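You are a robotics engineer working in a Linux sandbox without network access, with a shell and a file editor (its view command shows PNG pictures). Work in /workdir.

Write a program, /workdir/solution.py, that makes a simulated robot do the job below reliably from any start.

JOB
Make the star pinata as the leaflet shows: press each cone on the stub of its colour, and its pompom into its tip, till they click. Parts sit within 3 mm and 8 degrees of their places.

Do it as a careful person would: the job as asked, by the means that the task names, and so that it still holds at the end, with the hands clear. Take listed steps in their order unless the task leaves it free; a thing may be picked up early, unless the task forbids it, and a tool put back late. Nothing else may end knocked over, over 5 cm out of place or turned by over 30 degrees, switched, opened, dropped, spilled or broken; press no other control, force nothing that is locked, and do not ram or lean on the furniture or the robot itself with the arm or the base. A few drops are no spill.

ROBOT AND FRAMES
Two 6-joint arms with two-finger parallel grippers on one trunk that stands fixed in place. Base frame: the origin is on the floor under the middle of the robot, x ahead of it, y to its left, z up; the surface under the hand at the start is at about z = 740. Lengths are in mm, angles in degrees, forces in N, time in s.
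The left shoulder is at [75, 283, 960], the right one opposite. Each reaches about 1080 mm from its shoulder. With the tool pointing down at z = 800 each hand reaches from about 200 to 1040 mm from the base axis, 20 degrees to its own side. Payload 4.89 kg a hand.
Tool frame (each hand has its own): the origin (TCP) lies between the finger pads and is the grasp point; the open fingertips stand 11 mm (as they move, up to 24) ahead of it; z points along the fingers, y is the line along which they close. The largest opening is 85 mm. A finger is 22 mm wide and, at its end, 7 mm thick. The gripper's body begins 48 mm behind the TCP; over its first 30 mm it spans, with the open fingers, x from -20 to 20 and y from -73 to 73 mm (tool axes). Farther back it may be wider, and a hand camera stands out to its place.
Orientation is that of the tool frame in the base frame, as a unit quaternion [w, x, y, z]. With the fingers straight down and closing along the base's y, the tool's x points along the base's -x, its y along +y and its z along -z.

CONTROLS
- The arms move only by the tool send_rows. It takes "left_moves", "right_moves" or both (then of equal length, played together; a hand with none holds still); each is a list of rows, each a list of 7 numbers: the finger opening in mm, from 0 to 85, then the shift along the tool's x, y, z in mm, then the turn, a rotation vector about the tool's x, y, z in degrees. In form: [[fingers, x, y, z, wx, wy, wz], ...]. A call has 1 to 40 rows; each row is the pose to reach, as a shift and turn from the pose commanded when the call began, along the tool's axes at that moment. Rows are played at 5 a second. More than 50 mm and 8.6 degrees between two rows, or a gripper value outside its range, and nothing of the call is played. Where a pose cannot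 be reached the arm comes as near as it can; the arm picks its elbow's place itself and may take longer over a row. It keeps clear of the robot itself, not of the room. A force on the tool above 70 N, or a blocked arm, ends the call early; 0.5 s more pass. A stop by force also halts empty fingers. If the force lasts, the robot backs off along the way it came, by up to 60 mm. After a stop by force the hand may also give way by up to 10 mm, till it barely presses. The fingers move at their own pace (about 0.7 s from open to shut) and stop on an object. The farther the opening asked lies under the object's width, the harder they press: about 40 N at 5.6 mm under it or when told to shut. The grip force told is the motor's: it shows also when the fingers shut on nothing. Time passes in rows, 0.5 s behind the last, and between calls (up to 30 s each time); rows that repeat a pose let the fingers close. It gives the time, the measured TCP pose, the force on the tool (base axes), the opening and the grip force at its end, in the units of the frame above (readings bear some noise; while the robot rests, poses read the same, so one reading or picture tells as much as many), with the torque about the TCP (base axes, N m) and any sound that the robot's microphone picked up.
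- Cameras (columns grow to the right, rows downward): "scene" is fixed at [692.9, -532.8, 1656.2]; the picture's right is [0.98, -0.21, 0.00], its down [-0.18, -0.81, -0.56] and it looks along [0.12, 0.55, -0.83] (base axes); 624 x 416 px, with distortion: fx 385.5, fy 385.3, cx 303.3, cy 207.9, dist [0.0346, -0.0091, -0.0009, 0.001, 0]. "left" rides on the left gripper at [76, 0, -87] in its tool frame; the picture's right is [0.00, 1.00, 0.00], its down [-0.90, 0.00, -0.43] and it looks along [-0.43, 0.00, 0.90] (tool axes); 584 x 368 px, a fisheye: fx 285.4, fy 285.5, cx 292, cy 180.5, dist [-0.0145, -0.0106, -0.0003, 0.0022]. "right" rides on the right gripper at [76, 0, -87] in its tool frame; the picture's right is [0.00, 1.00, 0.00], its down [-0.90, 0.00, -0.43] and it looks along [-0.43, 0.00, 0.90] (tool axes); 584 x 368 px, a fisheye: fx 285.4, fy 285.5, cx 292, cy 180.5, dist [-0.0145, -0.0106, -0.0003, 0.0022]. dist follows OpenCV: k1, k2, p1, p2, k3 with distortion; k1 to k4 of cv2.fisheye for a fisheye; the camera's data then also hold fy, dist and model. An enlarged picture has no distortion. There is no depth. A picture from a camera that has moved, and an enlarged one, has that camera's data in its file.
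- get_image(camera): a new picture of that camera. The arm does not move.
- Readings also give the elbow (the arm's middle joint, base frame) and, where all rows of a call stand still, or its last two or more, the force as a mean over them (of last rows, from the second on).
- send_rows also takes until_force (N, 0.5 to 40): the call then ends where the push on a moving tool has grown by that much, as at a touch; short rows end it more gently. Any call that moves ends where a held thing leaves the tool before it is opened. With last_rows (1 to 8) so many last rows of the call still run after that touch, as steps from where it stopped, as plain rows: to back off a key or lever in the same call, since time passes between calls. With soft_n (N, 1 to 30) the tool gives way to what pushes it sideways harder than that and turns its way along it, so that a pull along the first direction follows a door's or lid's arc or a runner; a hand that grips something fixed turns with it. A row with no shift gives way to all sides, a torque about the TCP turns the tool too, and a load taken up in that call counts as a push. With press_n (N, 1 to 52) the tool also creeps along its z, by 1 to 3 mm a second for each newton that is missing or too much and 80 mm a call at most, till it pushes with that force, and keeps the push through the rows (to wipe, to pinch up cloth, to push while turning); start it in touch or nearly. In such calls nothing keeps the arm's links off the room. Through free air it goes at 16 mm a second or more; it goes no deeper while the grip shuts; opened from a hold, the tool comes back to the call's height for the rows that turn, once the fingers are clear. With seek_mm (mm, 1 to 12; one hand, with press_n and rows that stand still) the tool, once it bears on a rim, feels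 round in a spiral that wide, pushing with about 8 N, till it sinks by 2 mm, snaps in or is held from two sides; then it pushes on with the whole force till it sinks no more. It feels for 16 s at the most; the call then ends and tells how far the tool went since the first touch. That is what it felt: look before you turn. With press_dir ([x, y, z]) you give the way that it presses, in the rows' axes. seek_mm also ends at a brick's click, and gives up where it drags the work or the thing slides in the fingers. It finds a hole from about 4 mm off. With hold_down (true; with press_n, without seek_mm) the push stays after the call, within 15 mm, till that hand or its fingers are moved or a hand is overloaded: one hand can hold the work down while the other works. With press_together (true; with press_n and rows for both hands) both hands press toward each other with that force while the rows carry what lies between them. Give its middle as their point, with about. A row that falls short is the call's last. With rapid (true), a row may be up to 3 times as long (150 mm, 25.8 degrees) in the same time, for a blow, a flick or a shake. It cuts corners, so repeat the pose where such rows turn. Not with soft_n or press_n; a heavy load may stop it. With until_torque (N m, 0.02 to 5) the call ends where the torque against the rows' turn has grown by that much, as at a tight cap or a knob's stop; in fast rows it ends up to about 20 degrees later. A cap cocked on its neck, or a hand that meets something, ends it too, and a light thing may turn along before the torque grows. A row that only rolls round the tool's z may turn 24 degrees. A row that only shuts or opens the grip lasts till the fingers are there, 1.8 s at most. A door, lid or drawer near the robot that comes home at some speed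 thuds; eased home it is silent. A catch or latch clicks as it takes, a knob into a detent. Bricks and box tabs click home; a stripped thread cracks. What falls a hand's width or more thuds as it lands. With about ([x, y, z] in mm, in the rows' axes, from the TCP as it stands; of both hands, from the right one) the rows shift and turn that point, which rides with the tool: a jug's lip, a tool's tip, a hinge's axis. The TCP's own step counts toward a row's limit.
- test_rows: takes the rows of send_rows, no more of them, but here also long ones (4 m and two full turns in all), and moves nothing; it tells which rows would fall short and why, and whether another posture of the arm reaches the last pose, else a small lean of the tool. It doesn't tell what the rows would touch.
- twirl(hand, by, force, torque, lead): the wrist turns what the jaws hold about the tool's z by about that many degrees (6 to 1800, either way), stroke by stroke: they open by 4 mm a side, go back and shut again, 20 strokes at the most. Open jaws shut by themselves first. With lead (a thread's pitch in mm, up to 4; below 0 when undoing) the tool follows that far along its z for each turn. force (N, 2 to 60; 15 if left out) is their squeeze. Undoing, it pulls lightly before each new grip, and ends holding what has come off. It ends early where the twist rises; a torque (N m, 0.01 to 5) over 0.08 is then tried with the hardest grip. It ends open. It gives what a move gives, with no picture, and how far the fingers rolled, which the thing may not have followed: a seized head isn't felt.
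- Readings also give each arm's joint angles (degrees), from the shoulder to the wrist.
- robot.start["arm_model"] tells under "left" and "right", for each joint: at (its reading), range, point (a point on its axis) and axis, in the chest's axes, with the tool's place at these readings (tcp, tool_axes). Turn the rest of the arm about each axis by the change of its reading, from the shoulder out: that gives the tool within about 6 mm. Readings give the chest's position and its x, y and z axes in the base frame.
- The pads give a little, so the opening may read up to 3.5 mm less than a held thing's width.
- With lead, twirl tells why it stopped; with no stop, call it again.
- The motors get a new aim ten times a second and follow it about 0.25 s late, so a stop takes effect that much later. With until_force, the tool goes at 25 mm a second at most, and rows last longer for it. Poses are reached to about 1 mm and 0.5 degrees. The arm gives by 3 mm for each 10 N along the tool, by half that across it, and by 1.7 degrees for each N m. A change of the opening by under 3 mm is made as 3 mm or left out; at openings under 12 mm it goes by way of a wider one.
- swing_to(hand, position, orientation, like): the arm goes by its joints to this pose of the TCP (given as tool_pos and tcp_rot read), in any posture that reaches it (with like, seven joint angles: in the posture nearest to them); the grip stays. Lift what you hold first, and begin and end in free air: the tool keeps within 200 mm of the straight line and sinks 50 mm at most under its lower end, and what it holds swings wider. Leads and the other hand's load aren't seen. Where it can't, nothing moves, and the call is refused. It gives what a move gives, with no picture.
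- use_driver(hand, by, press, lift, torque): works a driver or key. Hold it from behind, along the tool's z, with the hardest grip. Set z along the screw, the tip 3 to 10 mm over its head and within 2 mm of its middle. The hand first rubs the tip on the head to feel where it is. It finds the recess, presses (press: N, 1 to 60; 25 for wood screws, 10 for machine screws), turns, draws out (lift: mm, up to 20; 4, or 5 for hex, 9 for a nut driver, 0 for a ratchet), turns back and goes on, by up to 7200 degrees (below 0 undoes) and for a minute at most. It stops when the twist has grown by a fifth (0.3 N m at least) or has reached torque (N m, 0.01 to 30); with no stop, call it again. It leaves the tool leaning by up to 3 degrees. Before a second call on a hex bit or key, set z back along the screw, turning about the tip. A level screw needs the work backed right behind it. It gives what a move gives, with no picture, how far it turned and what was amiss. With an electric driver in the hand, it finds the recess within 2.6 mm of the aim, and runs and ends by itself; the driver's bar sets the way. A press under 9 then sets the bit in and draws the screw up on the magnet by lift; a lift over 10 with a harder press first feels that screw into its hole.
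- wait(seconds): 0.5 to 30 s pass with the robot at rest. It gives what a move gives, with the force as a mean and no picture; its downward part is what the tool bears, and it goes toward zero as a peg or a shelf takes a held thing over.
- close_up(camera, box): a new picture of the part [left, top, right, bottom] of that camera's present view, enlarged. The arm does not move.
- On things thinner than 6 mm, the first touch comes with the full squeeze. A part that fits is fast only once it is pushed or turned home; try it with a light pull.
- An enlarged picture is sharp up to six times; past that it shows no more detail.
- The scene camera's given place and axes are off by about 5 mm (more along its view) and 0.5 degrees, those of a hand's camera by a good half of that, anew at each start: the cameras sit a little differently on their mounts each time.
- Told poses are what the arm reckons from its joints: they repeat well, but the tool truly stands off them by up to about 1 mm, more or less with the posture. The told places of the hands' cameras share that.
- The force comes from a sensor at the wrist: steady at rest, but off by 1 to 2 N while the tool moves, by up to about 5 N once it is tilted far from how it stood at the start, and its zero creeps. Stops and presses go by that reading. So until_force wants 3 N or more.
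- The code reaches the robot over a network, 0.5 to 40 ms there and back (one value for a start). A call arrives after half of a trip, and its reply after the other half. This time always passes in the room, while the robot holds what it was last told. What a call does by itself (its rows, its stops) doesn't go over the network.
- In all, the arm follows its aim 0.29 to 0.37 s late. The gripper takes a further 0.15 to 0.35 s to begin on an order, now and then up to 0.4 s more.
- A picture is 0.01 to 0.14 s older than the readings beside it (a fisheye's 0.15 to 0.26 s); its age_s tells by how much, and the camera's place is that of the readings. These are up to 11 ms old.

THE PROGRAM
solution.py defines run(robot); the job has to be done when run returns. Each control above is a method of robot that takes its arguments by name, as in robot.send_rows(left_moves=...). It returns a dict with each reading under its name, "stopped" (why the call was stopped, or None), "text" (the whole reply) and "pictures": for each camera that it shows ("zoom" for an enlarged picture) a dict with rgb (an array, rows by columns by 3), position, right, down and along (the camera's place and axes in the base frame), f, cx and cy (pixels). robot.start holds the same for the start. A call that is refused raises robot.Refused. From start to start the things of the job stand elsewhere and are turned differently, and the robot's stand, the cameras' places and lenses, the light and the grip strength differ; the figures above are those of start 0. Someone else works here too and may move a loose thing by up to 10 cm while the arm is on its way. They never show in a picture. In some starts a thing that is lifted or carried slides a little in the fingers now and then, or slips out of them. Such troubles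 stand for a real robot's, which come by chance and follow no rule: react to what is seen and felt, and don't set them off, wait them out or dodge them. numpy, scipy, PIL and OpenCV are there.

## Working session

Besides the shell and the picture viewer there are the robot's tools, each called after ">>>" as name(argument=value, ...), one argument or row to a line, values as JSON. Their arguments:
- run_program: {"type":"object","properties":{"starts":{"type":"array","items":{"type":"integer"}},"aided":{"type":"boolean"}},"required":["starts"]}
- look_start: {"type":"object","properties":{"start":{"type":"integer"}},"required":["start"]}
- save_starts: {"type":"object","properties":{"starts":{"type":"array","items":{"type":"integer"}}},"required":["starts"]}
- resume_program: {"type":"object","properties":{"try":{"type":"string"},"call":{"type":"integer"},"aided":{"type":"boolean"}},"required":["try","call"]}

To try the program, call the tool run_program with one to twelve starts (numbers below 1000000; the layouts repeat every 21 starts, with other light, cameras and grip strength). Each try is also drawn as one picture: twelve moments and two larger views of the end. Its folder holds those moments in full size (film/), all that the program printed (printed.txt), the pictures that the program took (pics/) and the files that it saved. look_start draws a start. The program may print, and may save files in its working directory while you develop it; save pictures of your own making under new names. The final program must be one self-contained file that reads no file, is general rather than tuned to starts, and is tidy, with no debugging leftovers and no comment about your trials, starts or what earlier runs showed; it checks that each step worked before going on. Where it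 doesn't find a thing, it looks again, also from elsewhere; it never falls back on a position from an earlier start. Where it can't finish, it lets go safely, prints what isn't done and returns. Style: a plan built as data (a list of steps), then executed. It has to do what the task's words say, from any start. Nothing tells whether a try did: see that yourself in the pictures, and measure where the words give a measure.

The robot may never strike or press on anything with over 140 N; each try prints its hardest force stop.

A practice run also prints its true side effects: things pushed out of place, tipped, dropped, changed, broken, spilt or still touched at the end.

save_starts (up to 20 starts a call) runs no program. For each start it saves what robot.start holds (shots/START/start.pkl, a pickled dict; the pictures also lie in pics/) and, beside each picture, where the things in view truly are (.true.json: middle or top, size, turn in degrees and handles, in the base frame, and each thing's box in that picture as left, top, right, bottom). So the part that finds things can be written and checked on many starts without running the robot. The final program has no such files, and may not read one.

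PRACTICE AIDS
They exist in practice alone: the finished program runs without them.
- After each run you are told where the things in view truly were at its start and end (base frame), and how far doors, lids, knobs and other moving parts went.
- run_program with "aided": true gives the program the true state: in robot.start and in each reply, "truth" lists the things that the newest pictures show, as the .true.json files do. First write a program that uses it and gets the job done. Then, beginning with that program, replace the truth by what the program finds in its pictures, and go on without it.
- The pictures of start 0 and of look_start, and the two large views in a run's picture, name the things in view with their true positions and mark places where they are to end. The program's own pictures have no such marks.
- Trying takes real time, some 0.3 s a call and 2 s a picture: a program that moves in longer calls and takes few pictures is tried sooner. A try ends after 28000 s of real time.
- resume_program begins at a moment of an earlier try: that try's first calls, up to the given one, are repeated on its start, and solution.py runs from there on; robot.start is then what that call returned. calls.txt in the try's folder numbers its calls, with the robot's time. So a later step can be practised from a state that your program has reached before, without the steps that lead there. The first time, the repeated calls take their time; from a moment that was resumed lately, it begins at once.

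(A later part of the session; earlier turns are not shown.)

```bash
cd /workdir && sed -n 1,380p src/60_work.py
```

```text
# ------------------------------------------------------------------ the work

def name_of(part):
    return f"the {part[1]} {part[0]}"


def middle_of(part, pose):
    return pose.p + pose.z * CONE[-1][0] / 2 * (part[0] == "cone")


def misfit(pose, seat, along=0.0):
    """How far a point on a part's axis lies beside its seat's axis, how far out the part is, and its lean."""
    return (norm(seat.inverse().apply(pose.p + along * pose.z)[:2]), float((pose.p - seat.p) @ seat.z), angle(pose.z, seat.z))


class Maker:
    """Carries out the plan's steps. A step raises Trouble unless it is seen or felt to have worked."""

    def __init__(self, robot):
        self.rig, self.world = Rig(robot), World()
        self.hands = list(self.rig.hands.values())
        self.overview = []  # the pictures of the last survey
        self.holder, self.spot = None, None  # the hand that holds the pot, the pot's place for the work
        self.sights = []  # the directions from which the present joint has been watched

    # -------------------------------------------------------------- moving about

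    def go(self, hand, goal, opening=None, settle=1, margin=15.0):
        """Takes a clear way to the goal; tells whether there was one."""
        route = find_route(self.world, hand, goal, hand.gap if opening is None else opening, margin)
        if route:
            hand.opening, hand.way_back = hand.opening if opening is None else opening, route[-2::-1] + [hand.pose]
            if not hand.move(*route, settle=settle):
                self.check_load(hand)
                raise Trouble(f"the {hand.side} hand was stopped on its way")
        return bool(route)

    def get_to(self, hand, goal, opening=None, settle=1):
        """Like go, but if need be the other hand makes way, or this one goes round by its place of rest."""
        other = self.rig.other(hand)
        for aside in [None] + [each for each in (other, hand) if each is not self.holder and not each.load]:
            if aside and not any(self.go(aside, rest_pose(aside), settle=0, margin=margin) for margin in (15.0, 6.0)):
                continue
            if self.go(hand, goal, opening, settle):
                return True
        return self.go(hand, goal, opening, settle, margin=6.0)

    def travel(self, hand, goal, opening=None, settle=1):
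        if not self.get_to(hand, goal, opening, settle):
            raise Trouble(f"the {hand.side} hand finds no clear way")

    def park(self, hand):
        """Takes the hand out of the way, unless it is."""
        self.let_go(hand)
        if hand.pose.p[1] * hand.arm.side < 330 or hand.pose.p[2] < 1050:
            self.travel(hand, rest_pose(hand), settle=0)

    def view_from(self, hand, target, wishes, reserved=(), **options):
        """Goes to the best place for a look at the target, off the other hand's reserved poses; tells whether it did."""
        for room in (18.0, 8.0) if reserved else (0.0,):
            places = viewpoints(hand, target, wishes, self.world.solids(hands=[self.rig.other(hand)]), **options)
            places = (pose for pose in places if hand.keeps_off(pose, reserved, room))
            if any(self.go(hand, pose, VIEWING, settle=2) for pose in itertools.islice(places, 6)):
                return True
        return False

    # -------------------------------------------------------------- looking

    def survey(self):
        """Finds everything on the table, from further places too as long as something is missing."""
        self.overview = []
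        for places in SURVEYS:
            for hand in self.hands:
                self.park(self.rig.other(hand))
                for x, y in places:
                    pose = Pose(np.array([x, y * hand.arm.side, 1150.0]), frame(heading(0, -86), heading(180)))
                    if self.go(hand, within_reach(hand.arm, pose), 85.0, settle=2):
                        self.overview.append(hand.look())
            if self.notice() and len(self.world.loose) + len(self.world.fitted) == len(PARTS):
                return
        if not self.notice():
            raise Trouble("the pot is not in sight")

    def notice(self):
        """Reads the survey's pictures; tells whether they show the pot."""
        world = self.world
        pot = find_pot(self.overview, world.fitted)
        if pot is None:
            return False
        world.pot = pot
        world.leaflet = world.leaflet or find_leaflet(self.overview)
        world.table = find_table(self.overview) if world.table is None else world.table
        views = [view.without(world.covers()) for view in self.overview]
        world.loose = {}
        for colour in COLOURS:
            rest = views
            for kind in [kind for kind in SEAT if (kind, colour) not in world.fitted]:
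                score, pose = find_part(rest, kind, colour)
                if score > (0.5 if kind == "cone" else 0.4):
                    world.loose[kind, colour] = pose
                    rest = [view.without([pose.apply(1.15 * OUTLINE[kind])]) for view in views]  # one patch is not two parts
        for kind in BOARDS:
            places = [pose.p for part, pose in world.loose.items() if part[0] == kind]
            near = world.boards[kind].p if kind in world.boards else np.median(places, axis=0) if places else None
            board = None if near is None else find_board(views, kind, near)
            if board:
                world.boards[kind] = board
        return world.table is not None

    def calibrate(self):
        """Learns how the hand cameras sit on their mounts, from views of the pot."""
        world, views = self.world, []
        for hand in self.hands:
            self.park(self.rig.other(hand))
            side, home = hand.arm.side, azimuth_of(hand.arm.base - world.pot.p)
            for aside, rise, distance, roll in CALIBRATION:
                wishes = [(farther / 50 + abs(higher) / 10 + 2 * (1 - share), heading(home + side * aside * share, rise + higher),
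                           distance + farther) for farther in (0, 50, 110, 180) for higher in (0, 12, -10) for share in (1, 0.5)]
                if self.view_from(hand, world.pot.p, wishes, rolls=(side * roll,)):
                    views.append(hand.look(world.pot.p + 12 * UP, 88))
        pot, errors = fit_cameras(views, world.pot)
        sides, scores = [view.side for view in views], [pot_likeness(view, pot, []) for view in views]
        if any(sides.count(hand.side) < 3 for hand in self.hands) or min(scores) < 0.8 or np.mean(scores) < 0.9:
            raise Trouble("the views of the pot do not agree")
        for hand in self.hands:
            hand.mount_error = errors[hand.side]
        for view in self.overview:
            view.correct(errors[view.side])
        self.notice()
        world.pot = pot

    def locate_pot(self, hand):
        """Finds the pot anew from where the hand is."""
        world = self.world
        score, pot = refit_pot(hand.look(world.pot.p + 15 * UP, 135 if world.fitted else 95), world.pot, world.fitted)
        if score < 0.75:
            view = hand.look()
            found = find_pot([view], world.fitted)
            if found and pot_likeness(view, found, world.fitted) > max(score, 0.6):
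                pot = found
            elif score < 0.6:
                raise Trouble("the pot is not where it was")
        world.pot = pot

    def locate(self, part, views):
        """Finds a loose part and its neighbours in close views; gives the views that agree on it."""
        world = self.world
        score, pose = find_part(views, *part, prior=world.loose[part])
        if len(views) > 1 and (score < 0.5 or any((likeness([view], rough_pieces(*part), pose) or 1) < 0.45 for view in views)):
            return self.locate(part, views[-1:])
        if score < 0.5:
            return []
        world.loose[part] = pose
        for other, before in list(world.loose.items()):
            if other != part and norm(before.p - pose.p) < 260:
                score, now = find_part(views, *other, prior=before)
                if score > 0.6 and norm(now.p - before.p) < 140:
                    world.loose[other] = now
            now = world.loose[other]
            if other[0] == "pompom" and norm(now.p - pose.p) < 60:
                unhidden = [view.without(world.ledges(now.p)) for view in views]
                world.loose[other] = resting_pompom(unhidden, other[1], now.p, world.ground(now.p))
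        return views

    def joint_views(self, hand):
        """A picture by this hand and one by the other of the held part at its joint."""
        part, load = hand.load
        target = (self.world.joint(part) + middle_of(part, hand.pose.times(load))) / 2
        return [each.look(target, 80 if part[0] == "cone" else 45) for each in (hand, self.rig.other(hand))]

    def measure(self, hand):
        """Finds the held part and the pot anew; tells whether both were seen."""
        world, (part, load) = self.world, hand.load
        poses = find_held(self.joint_views(hand), part, hand.pose.times(load), hand.pose, upright(world.pot), world.fitted)
        if poses:
            hand.load, world.pot = (part, load_pose(hand.pose, poses[0])), poses[1]
        return bool(poses)

    def way_left(self, hand):
        """How far the held part, which has been slid on, still is from its seat."""
        world, (part, load) = self.world, hand.load
        views, pose = self.joint_views(hand), hand.pose.times(load)
        pose, world.pot = fit_joint(views, part, pose, align(views, part, pose, upright(world.pot), world.fitted), world.fitted)
        beside, out, _ = misfit(pose, world.seat(part))
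        return out if beside < 4 and (likeness(views, part_pieces(*part), pose) or 0) > 0.45 else math.inf

    # -------------------------------------------------------------- the pot

    def hold(self, hand, azimuth, lean):
        """Takes the pot by its top, with the camera and the hand's lean towards the azimuth."""
        world = self.world
        tool, width, way = pot_grip(world, azimuth, lean)
        if angle(hand.pose.z, tool.z) > 3:
            self.let_go(hand)
        if hand is self.holder:
            if angle(hand.pose.R[:, 0], tool.R[:, 0]) < 5:
                return
            self.holder = None
            hand.set_gap(width + 18)
            if not hand.move(tool, turn=20.0):
                raise Trouble("the hand was stopped at the pot")
        else:
            for _ in range(3):
                self.travel(hand, tool.shifted(way * UP), width + 18, settle=2)
                self.locate_pot(hand)
                tool = pot_grip(world, azimuth, lean)[0]
                if norm((tool.p - hand.pose.p)[:2]) < 8:
                    break
            above = hand.pose
            if not hand.move(tool.shifted((way - 8) * UP), tool, step=5.0, until_force=7):
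                hand.move(above)
                raise Trouble("the hand met something at the pot")
        hand.set_gap(width - SQUEEZE["cone"] - 0.7 if ("cone", TOP) in world.fitted else 0)
        self.holder = hand
        if not hand.firm_up() or abs(hand.gap - width) > 4.5:
            raise Trouble("the fingers did not shut on the pot")

    def let_go(self, hand):
        if hand is self.holder:
            _, width, way = pot_grip(self.world)
            hand.set_gap(width + 18)
            self.holder = None
            hand.move(hand.pose.shifted(way * UP), step=25.0, settle=0)

    def shift_pot(self, hand, place, turn):
        """Slides the pot to a place and turns it by so many degrees."""
        world, other = self.world, self.rig.other(hand)
        yaw = azimuth_of(world.pot.R[:, 0]) + turn
        self.let_go(other)
        swept = Solids()
        for share in np.linspace(0, 1, 13):
            swept.add_pot(slid(world.pot, np.r_[(place - world.pot.p)[:2], turn] * share), world.fitted)
        swept.balls += [np.r_[p, 125.0] for p in np.linspace(world.pot.p, place, 3) + 200 * UP]
        if swept.clearance(other.balls(other.pose, other.gap)) < 15:
            self.park(other)
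        hold = pot_hold(world, hand.arm, place, turn, hand.pose if hand is self.holder else None)
        if hold is None:
            raise Trouble("the pot is out of reach")
        self.hold(hand, *hold)
        turn += wrap(yaw - turn - azimuth_of(world.pot.R[:, 0]))
        grip, path = hand.pose.inverse().times(world.pot), pot_path(world.pot, place, turn, hand.pose)
        middle = len(path) // 2 if abs(turn) > 140 else 0  # a call's rows stay under half a turn
        done = hand.play(path[:middle]) and hand.play(path[middle:] + path[-1:] * 2)
        world.pot = upright(hand.pose.times(grip))
        if not done:
            raise Trouble("the pot would not move")
        self.locate_pot(hand)
        if norm((world.pot.p - place)[:2]) > 12:
            raise Trouble("the pot did not follow the hand")

    def station(self, kind):
        """Slides the pot to where both hands can work at it, clear of the parts of this kind."""
        world = self.world
        self.spot = choose_station(world, kind, self.hands)
        if self.spot is None:
            raise Trouble("there is no free place for the pot")
        if norm((self.spot - world.pot.p)[:2]) > 15:
            # A pot that is pulled straight by its top tips over; one that turns meanwhile slides lightly.
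            places = np.linspace(world.pot.p, self.spot, 1 + math.ceil(norm(self.spot - world.pot.p) / 40))[1:]
            sides = [pose.p[1] - world.pot.p[1] for part, pose in world.loose.items() if part[0] == kind]
            holds = {hand: pot_hold(world, hand.arm, places[0], 100.0) for hand in self.hands[::-1 if sum(sides) > 0 else 1]}
            hand = min(holds, key=lambda hand: holds[hand][1] if holds[hand] else math.inf)
            for place, turn in zip(places, itertools.cycle((100.0, -100.0))):
                self.shift_pot(hand, place, turn)

    def present(self, part, hand):
        """The other hand turns the part's joint towards this hand, and makes way."""
        world, helper = self.world, self.rig.other(hand)
        self.let_go(hand)
        if self.spot is None or norm((self.spot - world.pot.p)[:2]) > 25:
            self.station(part[0])
        if part[1] != TOP:
            yaw = hand.arm.side * SERVING + 60 * RING.index(part[1])
            for _ in range(4):  # the pot may lag behind the fingers
                turn = wrap(yaw - azimuth_of(world.pot.R[:, 0]))
                if abs(turn) < 8:
                    break
                self.shift_pot(helper, world.pot.p, turn)
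            else:
                raise Trouble("the pot does not turn with the hand")
        self.park(helper)

    # -------------------------------------------------------------- the parts

    def look_for(self, part, hand, views):
        """Adds a picture from where the hand is to the views of a loose part, and finds it in them."""
        world, pose = self.world, self.world.loose[part]
        close = hand.look(middle_of(part, pose), 85 if part[0] == "cone" else 50)
        views = self.locate(part, views[-2:] + [close.without(world.covers())])
        if not views:
            world.blind.append((pose.p, close.camera.p - pose.p))
            if not self.locate(part, [hand.look().without(world.covers())]):
                raise Trouble(f"{name_of(part)} is not where it was")
        return views

    def approach(self, part, hand, to_set):
        """Brings the hand before a loose part, looking till it is sure of it; gives the grasp, or None."""
        world, views, grasp = self.world, [], None
        for _ in range(6):
            pose = world.loose[part]
            if grasp and not self.go(hand, grasp.tool.backed(APPROACH), grasp.opening, settle=2):
                world.failed.append(grasp.tool)
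                grasp = None
            if not grasp:
                wishes = [(cost + world.blindness(pose.p, way), way, distance)
                          for cost, way, distance in finding_wishes(part[0], pose, hand.arm)
                          if all(angle(way, view.camera.p - pose.p) > 25 for view in views)]
                if not self.view_from(hand, middle_of(part, pose), wishes):
                    return None
            before, views = grasp, self.look_for(part, hand, views)
            grasp = choose_grasp(world, part, world.loose[part], hand, to_set, steady=bool(before)) if views else None
            if len(views) > 1:
                if grasp is None:
                    return None
                ready = grasp.tool.backed(APPROACH)
                if norm(ready.p - hand.pose.p) < 30 and norm(spin_of(ready.R.T @ hand.pose.R)) < 25:
                    self.travel(hand, ready, grasp.opening, settle=0)
                    return grasp
        raise Trouble(f"the views of {name_of(part)} do not agree")

    def take(self, part, hand, grasp):
        """Goes in, shuts the fingers on the part and lifts it."""
        world, ready = self.world, hand.pose
        hand.move(grasp.tool, step=5.0, until_force=5)
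        if norm(hand.pose.p - grasp.tool.p) < 2.5:
            load = load_pose(hand.pose, world.loose[part])
            width = pinched_width(part[0], load)
            hand.set_gap(width - SQUEEZE[part[0]])
            if hand.firm_up() and abs(hand.gap - width) < 4.5:
                hand.load = (part, load)
                del world.loose[part]
                hand.move(*lifting_path(world, hand), step=14.0, settle=0)
                return self.check_load(hand)
            hand.set_gap(max(grasp.opening, hand.gap + 6))
        world.failed.append(grasp.tool)
        hand.move(ready, step=15.0)
        raise Trouble(f"the fingers did not get round {name_of(part)}")

    def check_load(self, hand):
        """Makes sure that a hand with a load still has it."""
        if hand.load and not hand.firm_up():
            part, hand.load = hand.load[0], None
            raise Trouble(f"{name_of(part)} slipped out of the fingers")

    def release(self, hand):
        """Lets go of the load and backs off; gives the pose at which it was left."""
        pose, hand.load = hand.pose.times(hand.load[1]), None
        hand.set_gap(hand.gap + RELEASE + 1)
        hand.move(hand.pose.backed(APPROACH), step=14.0, settle=0)
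        return pose

    def put_down(self, hand, worker):
        """Lays the held part on a free spot where the worker can take it well."""
        world, part = self.world, hand.load[0]
        for tool in itertools.islice(landing_poses(world, hand, worker), 6):
            if self.go(hand, tool.shifted(25 * UP)):
                self.check_load(hand)
                hand.move(tool.shifted(-5 * UP), step=3.0, settle=0, until_force=4)
                world.loose[part] = self.release(hand)
                return
        raise Trouble(f"there is no place to put {name_of(part)} down")

    def fetch(self, part, hand):
        """Takes the part so that it can be set on; one that lies badly is first laid elsewhere."""
        for _ in range(4):
            grasp = self.approach(part, hand, to_set=True)
            if grasp:
                self.take(part, hand, grasp)
                if grasp.direct:
                    return
                self.put_down(hand, hand)
            else:
                self.free(part, hand)
                self.present(part, hand)
        raise Trouble(f"{name_of(part)} can't be taken well")

    def free(self, part, worker):
        """Gets a part that the worker can't take into the open, or else one of its neighbours out of the way."""
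```

```bash
cd /workdir && sed -n 380,700p src/60_work.py
```

```text
        """Gets a part that the worker can't take into the open, or else one of its neighbours out of the way."""
        world, helper = self.world, self.rig.other(worker)

        def apart(other):
            return norm(middle_of(other, world.loose[other]) - middle_of(part, world.loose[part]))

        near = [other for other in sorted(world.loose, key=apart) if apart(other) < 130]
        for other, hand in itertools.product(near[:4], (worker, helper)):
            if choose_grasp(world, other, world.loose[other], hand):
                self.park(self.rig.other(hand))
                grasp = self.approach(other, hand, to_set=False)
                if grasp:
                    self.take(other, hand, grasp)
                    return self.put_down(hand, worker)
        self.spot = None
        raise Trouble(f"{name_of(part)} is out of the fingers' reach")

    def watch(self, hand, seated):
        """Takes the other hand to a new sight of the held part's joint, clear of this hand's ways; gives its place."""
        helper, joint = self.rig.other(hand), self.world.joint(hand.load[0])
        if not self.view_from(helper, joint, watching_wishes(self.world, hand, self.sights), [seated, seated.backed(APPROACH)]):
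            raise Trouble("there is no place to watch from")
        self.sights.append(helper.pose.times(helper.mount).p - joint)
        return helper.pose.p

    def line_up(self, part, hand):
        """Brings the held part before its joint, correcting by both cameras; gives the tool's pose for its seat."""
        world, helper, kind = self.world, self.rig.other(hand), part[0]
        lead, near, tolerance = (0.0, STANDOFF, 3.0) if kind == "cone" else (-PEG_END, 5.0, 1.0)
        aligned, lookout = False, None
        for looks in range(8):
            setting = setting_pose(world, part, hand.load[1], hand, hand.gap, 0.0 if looks else 1.0, hand.pose if looks else None)
            if setting is None:
                raise Trouble(f"{name_of(part)} lies badly in the fingers")
            seated = setting[1]
            goal = seated.shifted(world.seat(part).z * (OVERLAP[kind] + (near if looks else STANDOFF)))
            if aligned and norm(spin_of(goal.R.T @ hand.pose.R)) < 8:
                hand.move(goal, step=4.0, turn=3.0)
                return seated
            if not helper.keeps_off(helper.pose, [goal, seated]):
                self.park(helper)
            self.travel(hand, goal, settle=2)
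            self.check_load(hand)
            if looks in (0, 3, 5) or norm(helper.pose.p - lookout) > 5:
                lookout = self.watch(hand, seated)
            if not self.measure(hand):
                self.locate_pot(helper)
                lookout = self.watch(hand, seated)
                if not self.measure(hand):
                    raise Trouble(f"{name_of(part)} is not seen before its joint")
            beside, out, lean = misfit(hand.pose.times(hand.load[1]), world.seat(part), lead)
            aligned = beside < tolerance and lean < 4 and abs(out - OVERLAP[kind] - near) < 4
        raise Trouble(f"{name_of(part)} does not line up")

    def set_on(self, part, hand):
        """Slides the held part on, presses it till it clicks, and only then lets go of it."""
        self.sights = []
        for _ in range(3):
            seated = self.line_up(part, hand)
            before, clicks = hand.pose, self.rig.clicks
            hand.move(seated, step=2.5, until_force=5)
            out = self.way_left(hand)
            if self.rig.clicks == clicks and out < 6:
                self.press(part, hand, out)
            if self.rig.clicks > clicks:
                self.world.fitted.append(part)
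                self.release(hand)
                return
            hand.move(before, step=4.0)
        raise Trouble(f"{name_of(part)} does not click")

    def press(self, part, hand, out):
        """Pushes the held part, which is so far out, till it clicks; the other hand pushes on the far side of the pot."""
        rig, helper = self.rig, self.rig.other(hand)
        axis = self.world.seat(part).z
        ways = {hand: -axis}
        if part[1] != TOP:
            tool = backing_pose(self.world, part, helper, hand)
            if tool is None or not self.get_to(helper, tool.backed(8), 0.0, settle=0):
                return
            helper.move(tool.backed(-1), step=2.0, until_force=3)
            ways[helper] = tool.z
        clicks, start, rest = rig.clicks, hand.pose.p, {each: each.force for each in ways}

        def push_with(force, most):
            lacking = {each: force - (rest[each] - each.force) @ way for each, way in ways.items()}
            rig.nudge({each: way * min(lacking[each] * GIVE, most) for each, way in ways.items()})

        for force in PUSHES:
            push_with(force, 3.5)
            if rig.clicks > clicks or (start - hand.pose.p) @ axis > out + 4:
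                break
        push_with(0, 0)
        if helper in ways:
            helper.move(helper.pose.backed(CLEAR), step=20.0, settle=0)

    def check(self, part, hand):
        """Makes sure by eye that a part that has clicked sits at its place."""
        world, (kind, colour) = self.world, part
        for again in (False, True):
            middle = middle_of(part, world.seat(part))
            if again and not self.view_from(hand, middle, finding_wishes(kind, world.seat(part), hand.arm)):
                break
            view = hand.look(middle, 110 if kind == "cone" else 60)
            others = [each for each in world.fitted if each != part]
            pot = align([view], part, world.seat(part), upright(world.pot), others)
            pose, pot = fit_joint([view], part, pot.times(stub_pose(colour, SEAT[kind])), pot, others)
            seat = pot.times(stub_pose(colour, SEAT[kind]))
            aside = norm(cross(pose.p - seat.p, unit(view.camera.p - seat.p)))  # one picture tells little of depth
            seen = (likeness([view], part_pieces(*part), pose) or 0) > 0.55
            if seen and aside < 3 and (kind == "pompom" or angle(pose.z, seat.z) < 8):
                world.pot = upright(pot)
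                return
        if not seen:
            world.fitted.remove(part)
        raise Trouble(f"{name_of(part)} is not seen at its place")

    def fit(self, kind, colour):
        """Puts one part on and presses it till it clicks."""
        world, part = self.world, (kind, colour)
        if part not in world.fitted + list(world.loose):
            raise Trouble(f"{name_of(part)} is not in sight")
        hand = self.hands[bool(world.loose.get(part, world.pot).p[1] < world.pot.p[1])]
        if part not in world.fitted:
            self.present(part, hand)
            self.fetch(part, hand)
            self.set_on(part, hand)
        self.check(part, hand)

    def inspect(self):
        """Looks once more at the finished star."""
        world, missing = self.world, set(PARTS)
        for hand in self.hands:
            self.park(self.rig.other(hand))
            home = azimuth_of(hand.arm.base - world.pot.p)
            wishes = [(abs(rise - 62) / 20 + distance / 200, heading(home, rise), distance)
                      for rise in (62, 50) for distance in (400, 340)]
            if self.view_from(hand, world.pot.p + 40 * UP, wishes, rolls=(0,)):
                self.locate_pot(hand)
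                view = hand.look(world.pot.p + 40 * UP, 200)
                missing -= {part for part in PARTS if (likeness([view], part_pieces(*part), world.seat(part)) or 0) > 0.3}
        if missing:
            raise Trouble(" and ".join(map(name_of, sorted(missing))) + " can't be seen on the star")

    # -------------------------------------------------------------- after trouble

    def clear_hands(self):
        """Leaves both hands empty and out of the way."""
        for hand in self.hands:
            if hand.load and not hand.grips:
                hand.load = None
            if hand.load:
                self.park(self.rig.other(hand))
                self.put_down(hand, hand)
        for hand in sorted(self.hands, key=lambda hand: hand is self.holder):
            try:
                self.park(hand)
            except Trouble:  # with no clear way known, the hand feels its way back and up
                hand.move(hand.pose.backed(40), hand.pose.backed(40).shifted(40 * UP), step=5.0, until_force=6)
                self.park(hand)

    def recover(self):
        self.clear_hands()
        self.survey()


def carry_out(maker, step):
    """Tries a step, after trouble again with a fresh look; tells whether it worked."""
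    name, *arguments = step
    for attempt in range(ATTEMPTS):
        try:
            if attempt:
                maker.recover()
            getattr(maker, name)(*arguments)
            return True
        except Exception as trouble:  # whatever went wrong, the hands have yet to be cleared
            print(f"{' '.join(step)}: {trouble}")
    return False


def run(robot):
    maker = Maker(robot)
    left = list(itertools.dropwhile(lambda step: carry_out(maker, step), PLAN))
    try:
        maker.clear_hands()
    except Exception as trouble:
        print(f"The hands are not clear: {trouble}")
    print("Not done: " + ", ".join(" ".join(step) for step in left) if left else "The star pinata is finished.")
```

```bash
cd /workdir && cat work/t60.py; echo ------; cat work/t70.py; echo ------; cat work/t71.py; echo -----; cat work/t72.py; echo ----; cat work/replay.py; echo ----; cat work/drops.py; ls runs | tail -12
```

```text
exec(open('/workdir/work/replay.py').read())
old={}; exec(open('/workdir/work/final_035.py').read(),old)
def stats(W,h,route):
    n=0; hz=0; low=1e9
    for a,b in zip([h.pose]+route,route):
        at,c=h.arm.path(a,b,42.,7.5)
        for t in eased(c):
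            P=at(t); m=middle_of(h.load[0],P.times(h.load[1])); hz+=0.5*W.peril(m-15*UP); n+=1
    return n,hz
T=[]
for d in sorted(glob.glob(f'/workdir/runs/{sys.argv[1]}_start*')):
    R=Run(os.path.basename(d)); notes={n:w for k,n,w in R.notes if k=='world'}
    for n in sorted(notes):
        for side in ('left','right'):
            if n-1 in notes and n-2 in notes and notes[n]['loads'][side] and notes[n-1]['loads'][side] and not notes[n-2]['loads'][side] and n in R.rep and side+'_moves' in R.rep[n][1]:
                k=n
                while k+1 in notes and k+1 in R.rep and side+'_moves' in R.rep[k+1][1] and not R.rep[k+1][1].get('until_force'): k+=1
                if any(R.rep[j][2]['stopped'] for j in range(n,k+1)): continue
                m=offline(R,n-1); w=notes[n]; W=m.world; W.pot,W.fitted,W.loose=w['pot'],w['fitted'],w['loose']; W.table=R.states[-1]['world']['table']
                h=m.rig.hands[side]; h.load=w['loads'][side]; h.way_back=[]
                goal,_=R.hand(side,k)
                t0=time.process_time(); r0=old['find_route'](h,goal,h.gap,W.solids(hands=[m.rig.other(h)]),15.); t1=time.process_time()
                r1=find_route(W,h,goal,h.gap,15.); t2=time.process_time()
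                if r0 and r1:
                    a,b=stats(W,h,r0),stats(W,h,r1); T.append([*a,*b,t1-t0,t2-t1])
                    if a[1]>1 or abs(a[1]-b[1])>.3 or t2-t1>1: print(os.path.basename(d),n,h.load[0],h.pose.p.round(),'inland %.0f'%W.inland(h.pose.p),'old %d %.2f new %d %.2f'%(*a,*b),[p.p.round() for p in r1],'%.1fs'%(t2-t1),flush=True)
                elif bool(r0)!=bool(r1): print(d,n,'DIFFER',bool(r0),bool(r1))
T=np.array(T); print(len(T),T.mean(0).round(2))
------
exec(open('/workdir/work/replay.py').read())
R=Run('040_start630014'); ns=[n for n in sorted(R.pic) if n<=27]; st=R.state(46)['world']
W=World(); vars(W).update(st)
pose=Pose(np.array([884.8,428.5,763.6]),frame(heading(-174,-10))).backed(45.9)
ims=[]; views=[R.view(n).without(W.covers()) for n in ns]
for v in views:
    s=likeness([v],part_pieces('cone','orange'),pose)
    if s is None: continue
    c=v.project(pose.p+46*pose.z).astype(int); print(v.n,c,'%.2f'%s,len(list(blobs(v,'orange',TABLE+25,500,6000))))
    for k in (0,1):
        im=draw(v,[pose.apply(OUTLINE['cone'])])
        if k: im[v.mask['orange']>0]=(0,255,0)
        ims.append(cv2.getRectSubPix(im,(260,260),tuple(map(float,c))))
    sh=v.paint(pose.apply(OUTLINE['cone']))>0
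    hsv=cv2.cvtColor(cv2.GaussianBlur(v.rgb,(0,0),.8),cv2.COLOR_RGB2HSV)
    print(np.percentile(hsv[sh&(v.hidden==0)],[10,50,90],axis=0).T.round(2).tolist(), 'wood',np.percentile(hsv[v.mask['tan']>0][:,1],[50,90,99]))
s,p=find_part(views,'cone','orange'); print(s,p and p.p)
sheet(ims,4,size=400)
------
exec(open('/workdir/work/replay.py').read())
MOUNT=Run('040_start630014').states[0]['hands']['left']['mount']
def survey_views(d,count=4):
    out=[]
    for f in sorted(glob.glob(d+'/pics/*_zoom.png'),key=lambda f:int(os.path.basename(f).split('_')[0]))[:count]:
        j=json.load(open(f[:-3]+'json')); v=View(dict(j,rgb=cv2.imread(f)[...,::-1]),'left',np.zeros(6))
        v.hide(v.told.times(MOUNT.inverse()),finger_boxes(85)+BODY_BOXES[:1]); out.append(v)
    return out
if __name__=='__main__' and len(sys.argv)>1:
  seen=set()
  for d in sorted(glob.glob('/workdir/runs/0[34][0-9]_start*'))[int(sys.argv[1])::2]:
    vs=survey_views(d); W=World(); W.pot=find_pot(vs,[])
    if W.pot is None: print(d,'nopot'); continue
    W.leaflet=find_leaflet(vs); vs=[v.without(W.covers()) for v in vs]; sc={}
    for c in COLOURS:
        rest=vs
        for k in SEAT:
            s,p=find_part(rest,k,c); sc[k,c]=s
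            if p: rest=[v.without([p.apply(1.15*OUTLINE[k])]) for v in vs]
    hsv=np.vstack([cv2.cvtColor(cv2.GaussianBlur(v.rgb,(0,0),.8),cv2.COLOR_RGB2HSV)[(v.mask['wood']>0)&(v.hidden==0)] for v in vs]); b=hsv[hsv[:,2]>.85]
    print(os.path.basename(d),*['%.2f'%sc[p] for p in PARTS],'|',*['%.2f'%x for x in (np.median(hsv[:,2]),np.median(hsv[:,1]),len(b)/len(hsv),*(np.percentile(b[:,1],[50,95,99]) if len(b)>2000 else (0,0,0)))],flush=True)
-----
import sys,numpy as np
np.set_printoptions(precision=2,suppress=True,linewidth=170)
L=[l.replace('|','').split() for f in sys.argv[1:] for l in open(f)]; print([l for l in L if len(l)<5]); L=[l for l in L if len(l)>5]
x=np.array([[float(v) for v in l[1:]] for l in L]); print(len(L),'cones o b r pu pi g y, pompoms likewise, wood value sat brightshare s50 s95 s99')
for q in (0,5,50,95,100): print(q,np.percentile(x,q,axis=0))
for l,r in zip(L,x):
    if r[:7].min()<0.62 or r[7:14].min()<0.5: print(*l)
----
exec(open('/workdir/work/lib.py').read())
import os
def unplain(x):
    if isinstance(x, tuple) and len(x) == 3 and isinstance(x[0], str) and x[0] == "__pose": return Pose(x[1], x[2])
    if isinstance(x, dict): return {k: unplain(v) for k, v in x.items()}
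    if type(x) in (list, tuple): return type(x)(unplain(v) for v in x)
    return x
class Run:
    def __init__(s,name):
        s.dir=f'/workdir/runs/{name}'
        s.rep={n:(nm,a,r) for n,nm,a,r in pickle.load(open(s.dir+'/replies.pkl','rb'))}
        s.pic=dict(zip([n for n in sorted(s.rep) if s.rep[n][0]=='close_up'][::-1],sorted(glob.glob(s.dir+'/pics/*_zoom.png'),key=lambda f:int(os.path.basename(f).split('_')[0]))[::-1]))
        s.states=[unplain(pickle.load(open(f,'rb'))) for f in sorted(glob.glob(s.dir+'/state_*.pkl'))]
        s.err={k:h['mount_error'] for k,h in s.states[-1]['hands'].items()}
        s.notes=unplain(pickle.load(open(s.dir+'/notes.pkl','rb'))) if os.path.exists(s.dir+'/notes.pkl') else []
    def hand(s,side,n):
        st=next((s.rep[k][2] for k in range(n,0,-1) if k in s.rep and side+'_tool_pos' in s.rep[k][2]),None) or s.states[0]['state']
        w,x,y,z=st[side+'_tcp_rot']
        return Pose(np.array(st[side+'_tool_pos']),Rotation.from_quat([x,y,z,w]).as_matrix()),st[side+'_finger_gap']
    def view(s,n,target=None):
        nm,a,r=s.rep[n]; side=a['camera']
        v=View(dict(r['pictures']['zoom'],rgb=cv2.imread(s.pic[n])[...,::-1]),side,s.err[side]); v.n=n
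        for q in ('left','right'):
            pose,gap=s.hand(q,n); v.hide(pose,finger_boxes(gap)+BODY_BOXES[:1 if q==side else 4])
        return v
    def truth(s,n,name):
        for k in range(n,0,-1):
            for t in (s.rep[k][2].get('truth',[]) if k in s.rep else []):
                if t['name']==name: return t
    def state(s,n): return [x for x in s.states if x['n']<n][-1]
def show_edges(v,pieces,reach=1.2):
    im=draw(v,[p.points for p in pieces if not p.seam])
    for i in range(len(pieces)):
        h=v.edges(pieces,i,reach)
        if h:
            for e in h[4]: cv2.circle(im,tuple(np.round(e).astype(int)),2,(0,0,255),-1)
    return im

def offline(R,n):
    """A Maker with the state of the step that holds call n and the hands as at call n."""
    snap=copy.deepcopy(R.state(n)); state=dict(snap['state'])
    for k in sorted(R.rep):
        if snap['n']<k<=n: state.update({q:v for q,v in R.rep[k][2].items() if q not in('pictures','truth','text')})
    for h in snap['hands'].values(): h['lens']['rgb']=np.zeros(h['lens']['rgb'],np.uint8)
    class P:
        start=dict(snap['state'],pictures={s:h['lens'] for s,h in snap['hands'].items()}); Refused=RuntimeError
    m=Maker(P()); vars(m.world).update(snap['world']); vars(m).update(snap['maker'])
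    for side,h in snap['hands'].items(): vars(m.rig.hands[side]).update(h)
    m.rig.state.update(state)
    t=R.truth(n,'papered pinata pot')
    if t: m.world.pot=pot_pose(t['centre'][0],t['centre'][1],t['yaw']+120)
    return m
----
import re,sys,glob
import numpy as np
for f in sorted(glob.glob('runs/03[0-9]_start*/log.txt')):
    L=open(f).read().split('\n')
    for i,l in enumerate(L):
        if 'left the tool' in l or 'slipped out' in l and not any('left the tool' in x for x in L[i-4:i]):
            t=next((x for x in L[i::-1] if re.match(r'\s*take \(',x)),None)
            if not t: continue
            m=re.match(r'\s*take \((\w+), (\w+)\)',t)
            j=max(k for k in range(i) if L[k]==t)
            src=next(x for x in L[j::-1] if '= locate ' in x and f'{m[2]} {m[1]}' in x)
            after=next((x for x in L[i:i+80] if re.match(rf'\s*{m[2]} {m[1]} mid',x)),'??')
            print(f.split('/')[1],m[1],m[2],'from',re.search(r'mid (\[.*?\])',src)[1],'\n    ',l.strip()[:200],'\n    ->',after.strip()[:150])
039_start315011
039_start420012
039_start42007
039_start525013
039_start630014
039_start63005
039_start735015
039_start840017
039_start945018
040_start21019
040_start420012
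040_start630014
```

```bash
cd /workdir && python work/drops.py 2>&1 | cut -c1-220 | head -120
```

```text
031_start10 pompom pink from [ 693.5 -379.2  749.8] 
     #575 t1120 R 10 rows  -> [ 680.8 -413.9  858.1] F[-0.3 -0.2 -0.2] gap 17.2/0 of 17.0 stopped in row 5 (right hand): the held thing left the tool; the commanded pose is now the measured one 
    -> pink pompom mid [ 687.2 -430.6  749.6] az -105 tilt 0 [truth #586 [ 690. -437.  749.] tilt 66 yaw 67.0]
031_start12 cone pink from [800.3 492.6 797.8] 
     #279 t559 L 2 rows  -> [793.4 492.6 800.1] F[-1.1 -2.   2.2] gap 38.4/13 of 36.9 stopped in row 2 (left hand): the held thing left the tool; the commanded pose is now the measured one 
    -> ??
031_start12 pompom orange from [ 693.7 -156.4  749.8] 
     #369 t745 R 14 rows  -> [ 721.6 -333.8  813.6] F[0.1 0.2 0.4] gap 14.8/0 of 17.0 stopped in row 10 (right hand): the held thing left the tool; the commanded pose is now the measured one 
    -> orange pompom mid [ 711.  -345.   749.4] az 163 tilt 0 [truth #379 [ 712. -352.  749.] tilt 66 yaw 110.0]
031_start4 cone red from [924.9 501.1 759. ] 
     #153 t301 L 22 rows  -> [855.4 538.8 801.1] F[ 0.3 -0.4 -0.9] gap 35.5/0 of 35.3 stopped in row 21 (left hand): the held thing left the tool; the commanded pose is now the measured one 
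    -> red cone mid [863.5 533.2 756.6] az -150 tilt 103 [truth #163 [864. 532. 756.] tilt 100 yaw 92.0]
031_start7 cone green from [681.  448.4 763.4] 
     #173 t361 L 18 rows  -> [715.6 256.9 896.6] F[ 0.2 -0.4  0.4] gap 35.1/0 of 35.4 heard: thud stopped in row 6 (left hand): the held thing left the tool; the commanded pose is now the measured one 
    -> green cone mid [711.2 278.9 754.5] az -160 tilt 101 [truth #183 [712. 279. 756.] tilt 101 yaw -70.0]
033_start26 cone yellow from [731.  129.2 761.6] 
     #266 t528 L 25 rows  -> [734.6 230.5 872.5] F[-0.2 -1.3  0.5] gap 40.3/0 of 40.4 stopped in row 11 (left hand): the held thing left the tool; the commanded pose is now the measured one 
    -> yellow cone mid [717.4 124.8 759.6] az 95 tilt 92 [truth #275 [717. 125. 761.] tilt 92 yaw 5.0]
033_start26 cone yellow from [717.6 125.5 760.7] 
     #284 t568 L 38 rows  -> [718.1 120.3 976.6] F[-0.5  0.   0.5] gap 35.3/0 of 35.7 heard: thud stopped in row 6 (left hand): the held thing left the tool; the commanded pose is now the measured one 
    -> yellow cone mid [691.7  74.3 754.8] az 75 tilt 102 [truth #293 [692.  75. 756.] tilt 100 yaw 137.0]
033_start26 cone yellow from [692.3  74.9 756. ] 
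     #302 t610 L 36 rows  -> [692.5 124.6 962.4] F[-0.1 -0.4  0.9] gap 35.7/0 of 35.4 heard: thud stopped in row 11 (left hand): the held thing left the tool; the commanded pose is now the measured one 
    -> yellow cone mid [616.6 197.8 755.3] az 9 tilt 100 [truth #311 [616. 197. 756.] tilt 100 yaw 90.0]
033_start26 cone yellow from [616.1 198.  756.1] 
     #320 t651 L 25 rows  -> [685.9 -32.8 985.3] F[1.2 2.6 1.4] gap 34.9/0 of 35.5 stopped in row 21 (left hand): the held thing left the tool; the commanded pose is now the measured one 
    -> yellow cone mid [646.9  67.7 755.4] az 126 tilt 101 [truth #329 [647.  67. 756.] tilt 101 yaw 36.0]
034_start22 cone orange from [770.2 262.7 764.6] 
     #51 t112 L 15 rows  -> [741.2 165.4 869.7] F[-0.1  0.6  1. ] gap 35.2/0 of 35.3 stopped in row 9 (left hand): the held thing left the tool; the commanded pose is now the measured one 
    -> orange cone mid [738.4 186.4 755.4] az 63 tilt 101 [truth #61 [738. 185. 756.] tilt 101 yaw 153.0]
034_start25 cone blue from [771.4 365.4 764.8] 
     #99 t197 L 13 rows  -> [737.7 108.4 900.1] F[0.4 0.3 0.5] gap 34.0/0 of 35.5 heard: thud stopped in row 11 (left hand): the held thing left the tool; the commanded pose is now the measured one 
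    -> blue cone mid [734.3 150.6 755.5] az 107 tilt 102 [truth #109 [734. 151. 756.] tilt 101 yaw -163.0]
034_start27 cone purple from [868.4 213.6 765.1] 
     #193 t386 L 24 rows  -> [847.7 185.7 833.3] F[ 0.3  1.3 -0.1] gap 35.6/0 of 35.8 stopped in row 5 (left hand): the held thing left the tool; the commanded pose is now the measured one 
    -> purple cone mid [858.1 207.3 763.8] az -107 tilt 102 [truth #203 [858. 208. 765.] tilt 101 yaw -17.0]
034_start39 cone purple from [808.7 487.7 764.9] 
     #206 t419 L 23 rows  -> [800.2 448.1 829.8] F[ 0.   0.2 -1.7] gap 35.7/0 of 35.7 stopped in row 5 (left hand): the held thing left the tool; the commanded pose is now the measured one 
    -> purple cone mid [798.5 442.9 762.3] az 11 tilt 100 [truth #217 [797. 443. 765.] tilt 100 yaw -50.0]
034_start44 cone purple from [856.8 360.4 764.1] 
     #233 t481 L 19 rows  -> [846.7 348.2 899. ] F[0.3 0.7 0.9] gap 35.3/0 of 35.4 heard: thud stopped in row 4 (left hand): the held thing left the tool; the commanded pose is now the measured one 
    -> purple cone mid [834.9 357.8 763.3] az 19 tilt 101 [truth #243 [834. 357. 765.] tilt 101 yaw 109.0]
034_start47 cone purple from [871.6 290.4 765.3] 
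     #202 t407 L 6 rows  -> [871.8 290.3 821.7] F[ 1.  -1.5 -0.8] gap 35.3/0 of 35.5 stopped in row 6 (left hand): the held thing left the tool; the commanded pose is now the measured one 
    -> purple cone mid [894.2 302.6 764.2] az 168 tilt 97 [truth #212 [895. 303. 765.] tilt 100 yaw -135.0]
034_start47 pompom purple from [ 799.2 -492.   748.6] 
     #459 t924 R 6 rows  -> [ 803.7 -490.3  810.5] F[ 0.1  0.6 -0.1] gap 14.4/0 of 17.0 stopped in row 6 (right hand): the held thing left the tool; the commanded pose is now the measured one 
    -> purple pompom mid [ 831.7 -472.2  745.8] az 179 tilt 0 [truth #469 [ 829. -478.  749.] tilt 66 yaw 164.0]
037_start49 cone orange from [801.8 370.7 794.4] 
     #59 t134 L 5 rows  -> [734.5 191.7 892.3] F[ 0.6 -0.8  0.5] gap 36.4/0 of 36.4 heard: thud stopped in row 4 (left hand): the held thing left the tool; the commanded pose is now the measured one 
    -> orange cone mid [719.5 206.7 756.6] az 69 tilt 101 [truth #69 [720. 207. 756.] tilt 100 yaw -28.0]
037_start49 cone blue from [812.8 524.3 764.1] 
     #114 t249 L 15 rows  -> [794.  459.  900.2] F[0.3 0.4 0.2] gap 35.7/0 of 35.7 stopped in row 5 (left hand): the held thing left the tool; the commanded pose is now the measured one 
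    -> blue cone mid [762.4 465.8 764.4] az 61 tilt 101 [truth #124 [762. 466. 766.] tilt 100 yaw 158.0]
037_start65 pompom purple from [ 874.5 -435.9  748.6] 
     #454 t972 R 13 rows  -> [ 722.7 -132.2  924.4] F[-0.2  0.   0.1] gap 17.6/0 of 17.0 heard: thud stopped in row 11 (right hand): the held thing left the tool; the commanded pose is now the measured one 
    -> purple pompom mid [ 724.6 -292.2  764.4] az -56 tilt 0 [truth #464 [ 721. -297.  771.] tilt 66 yaw 116.0]
```

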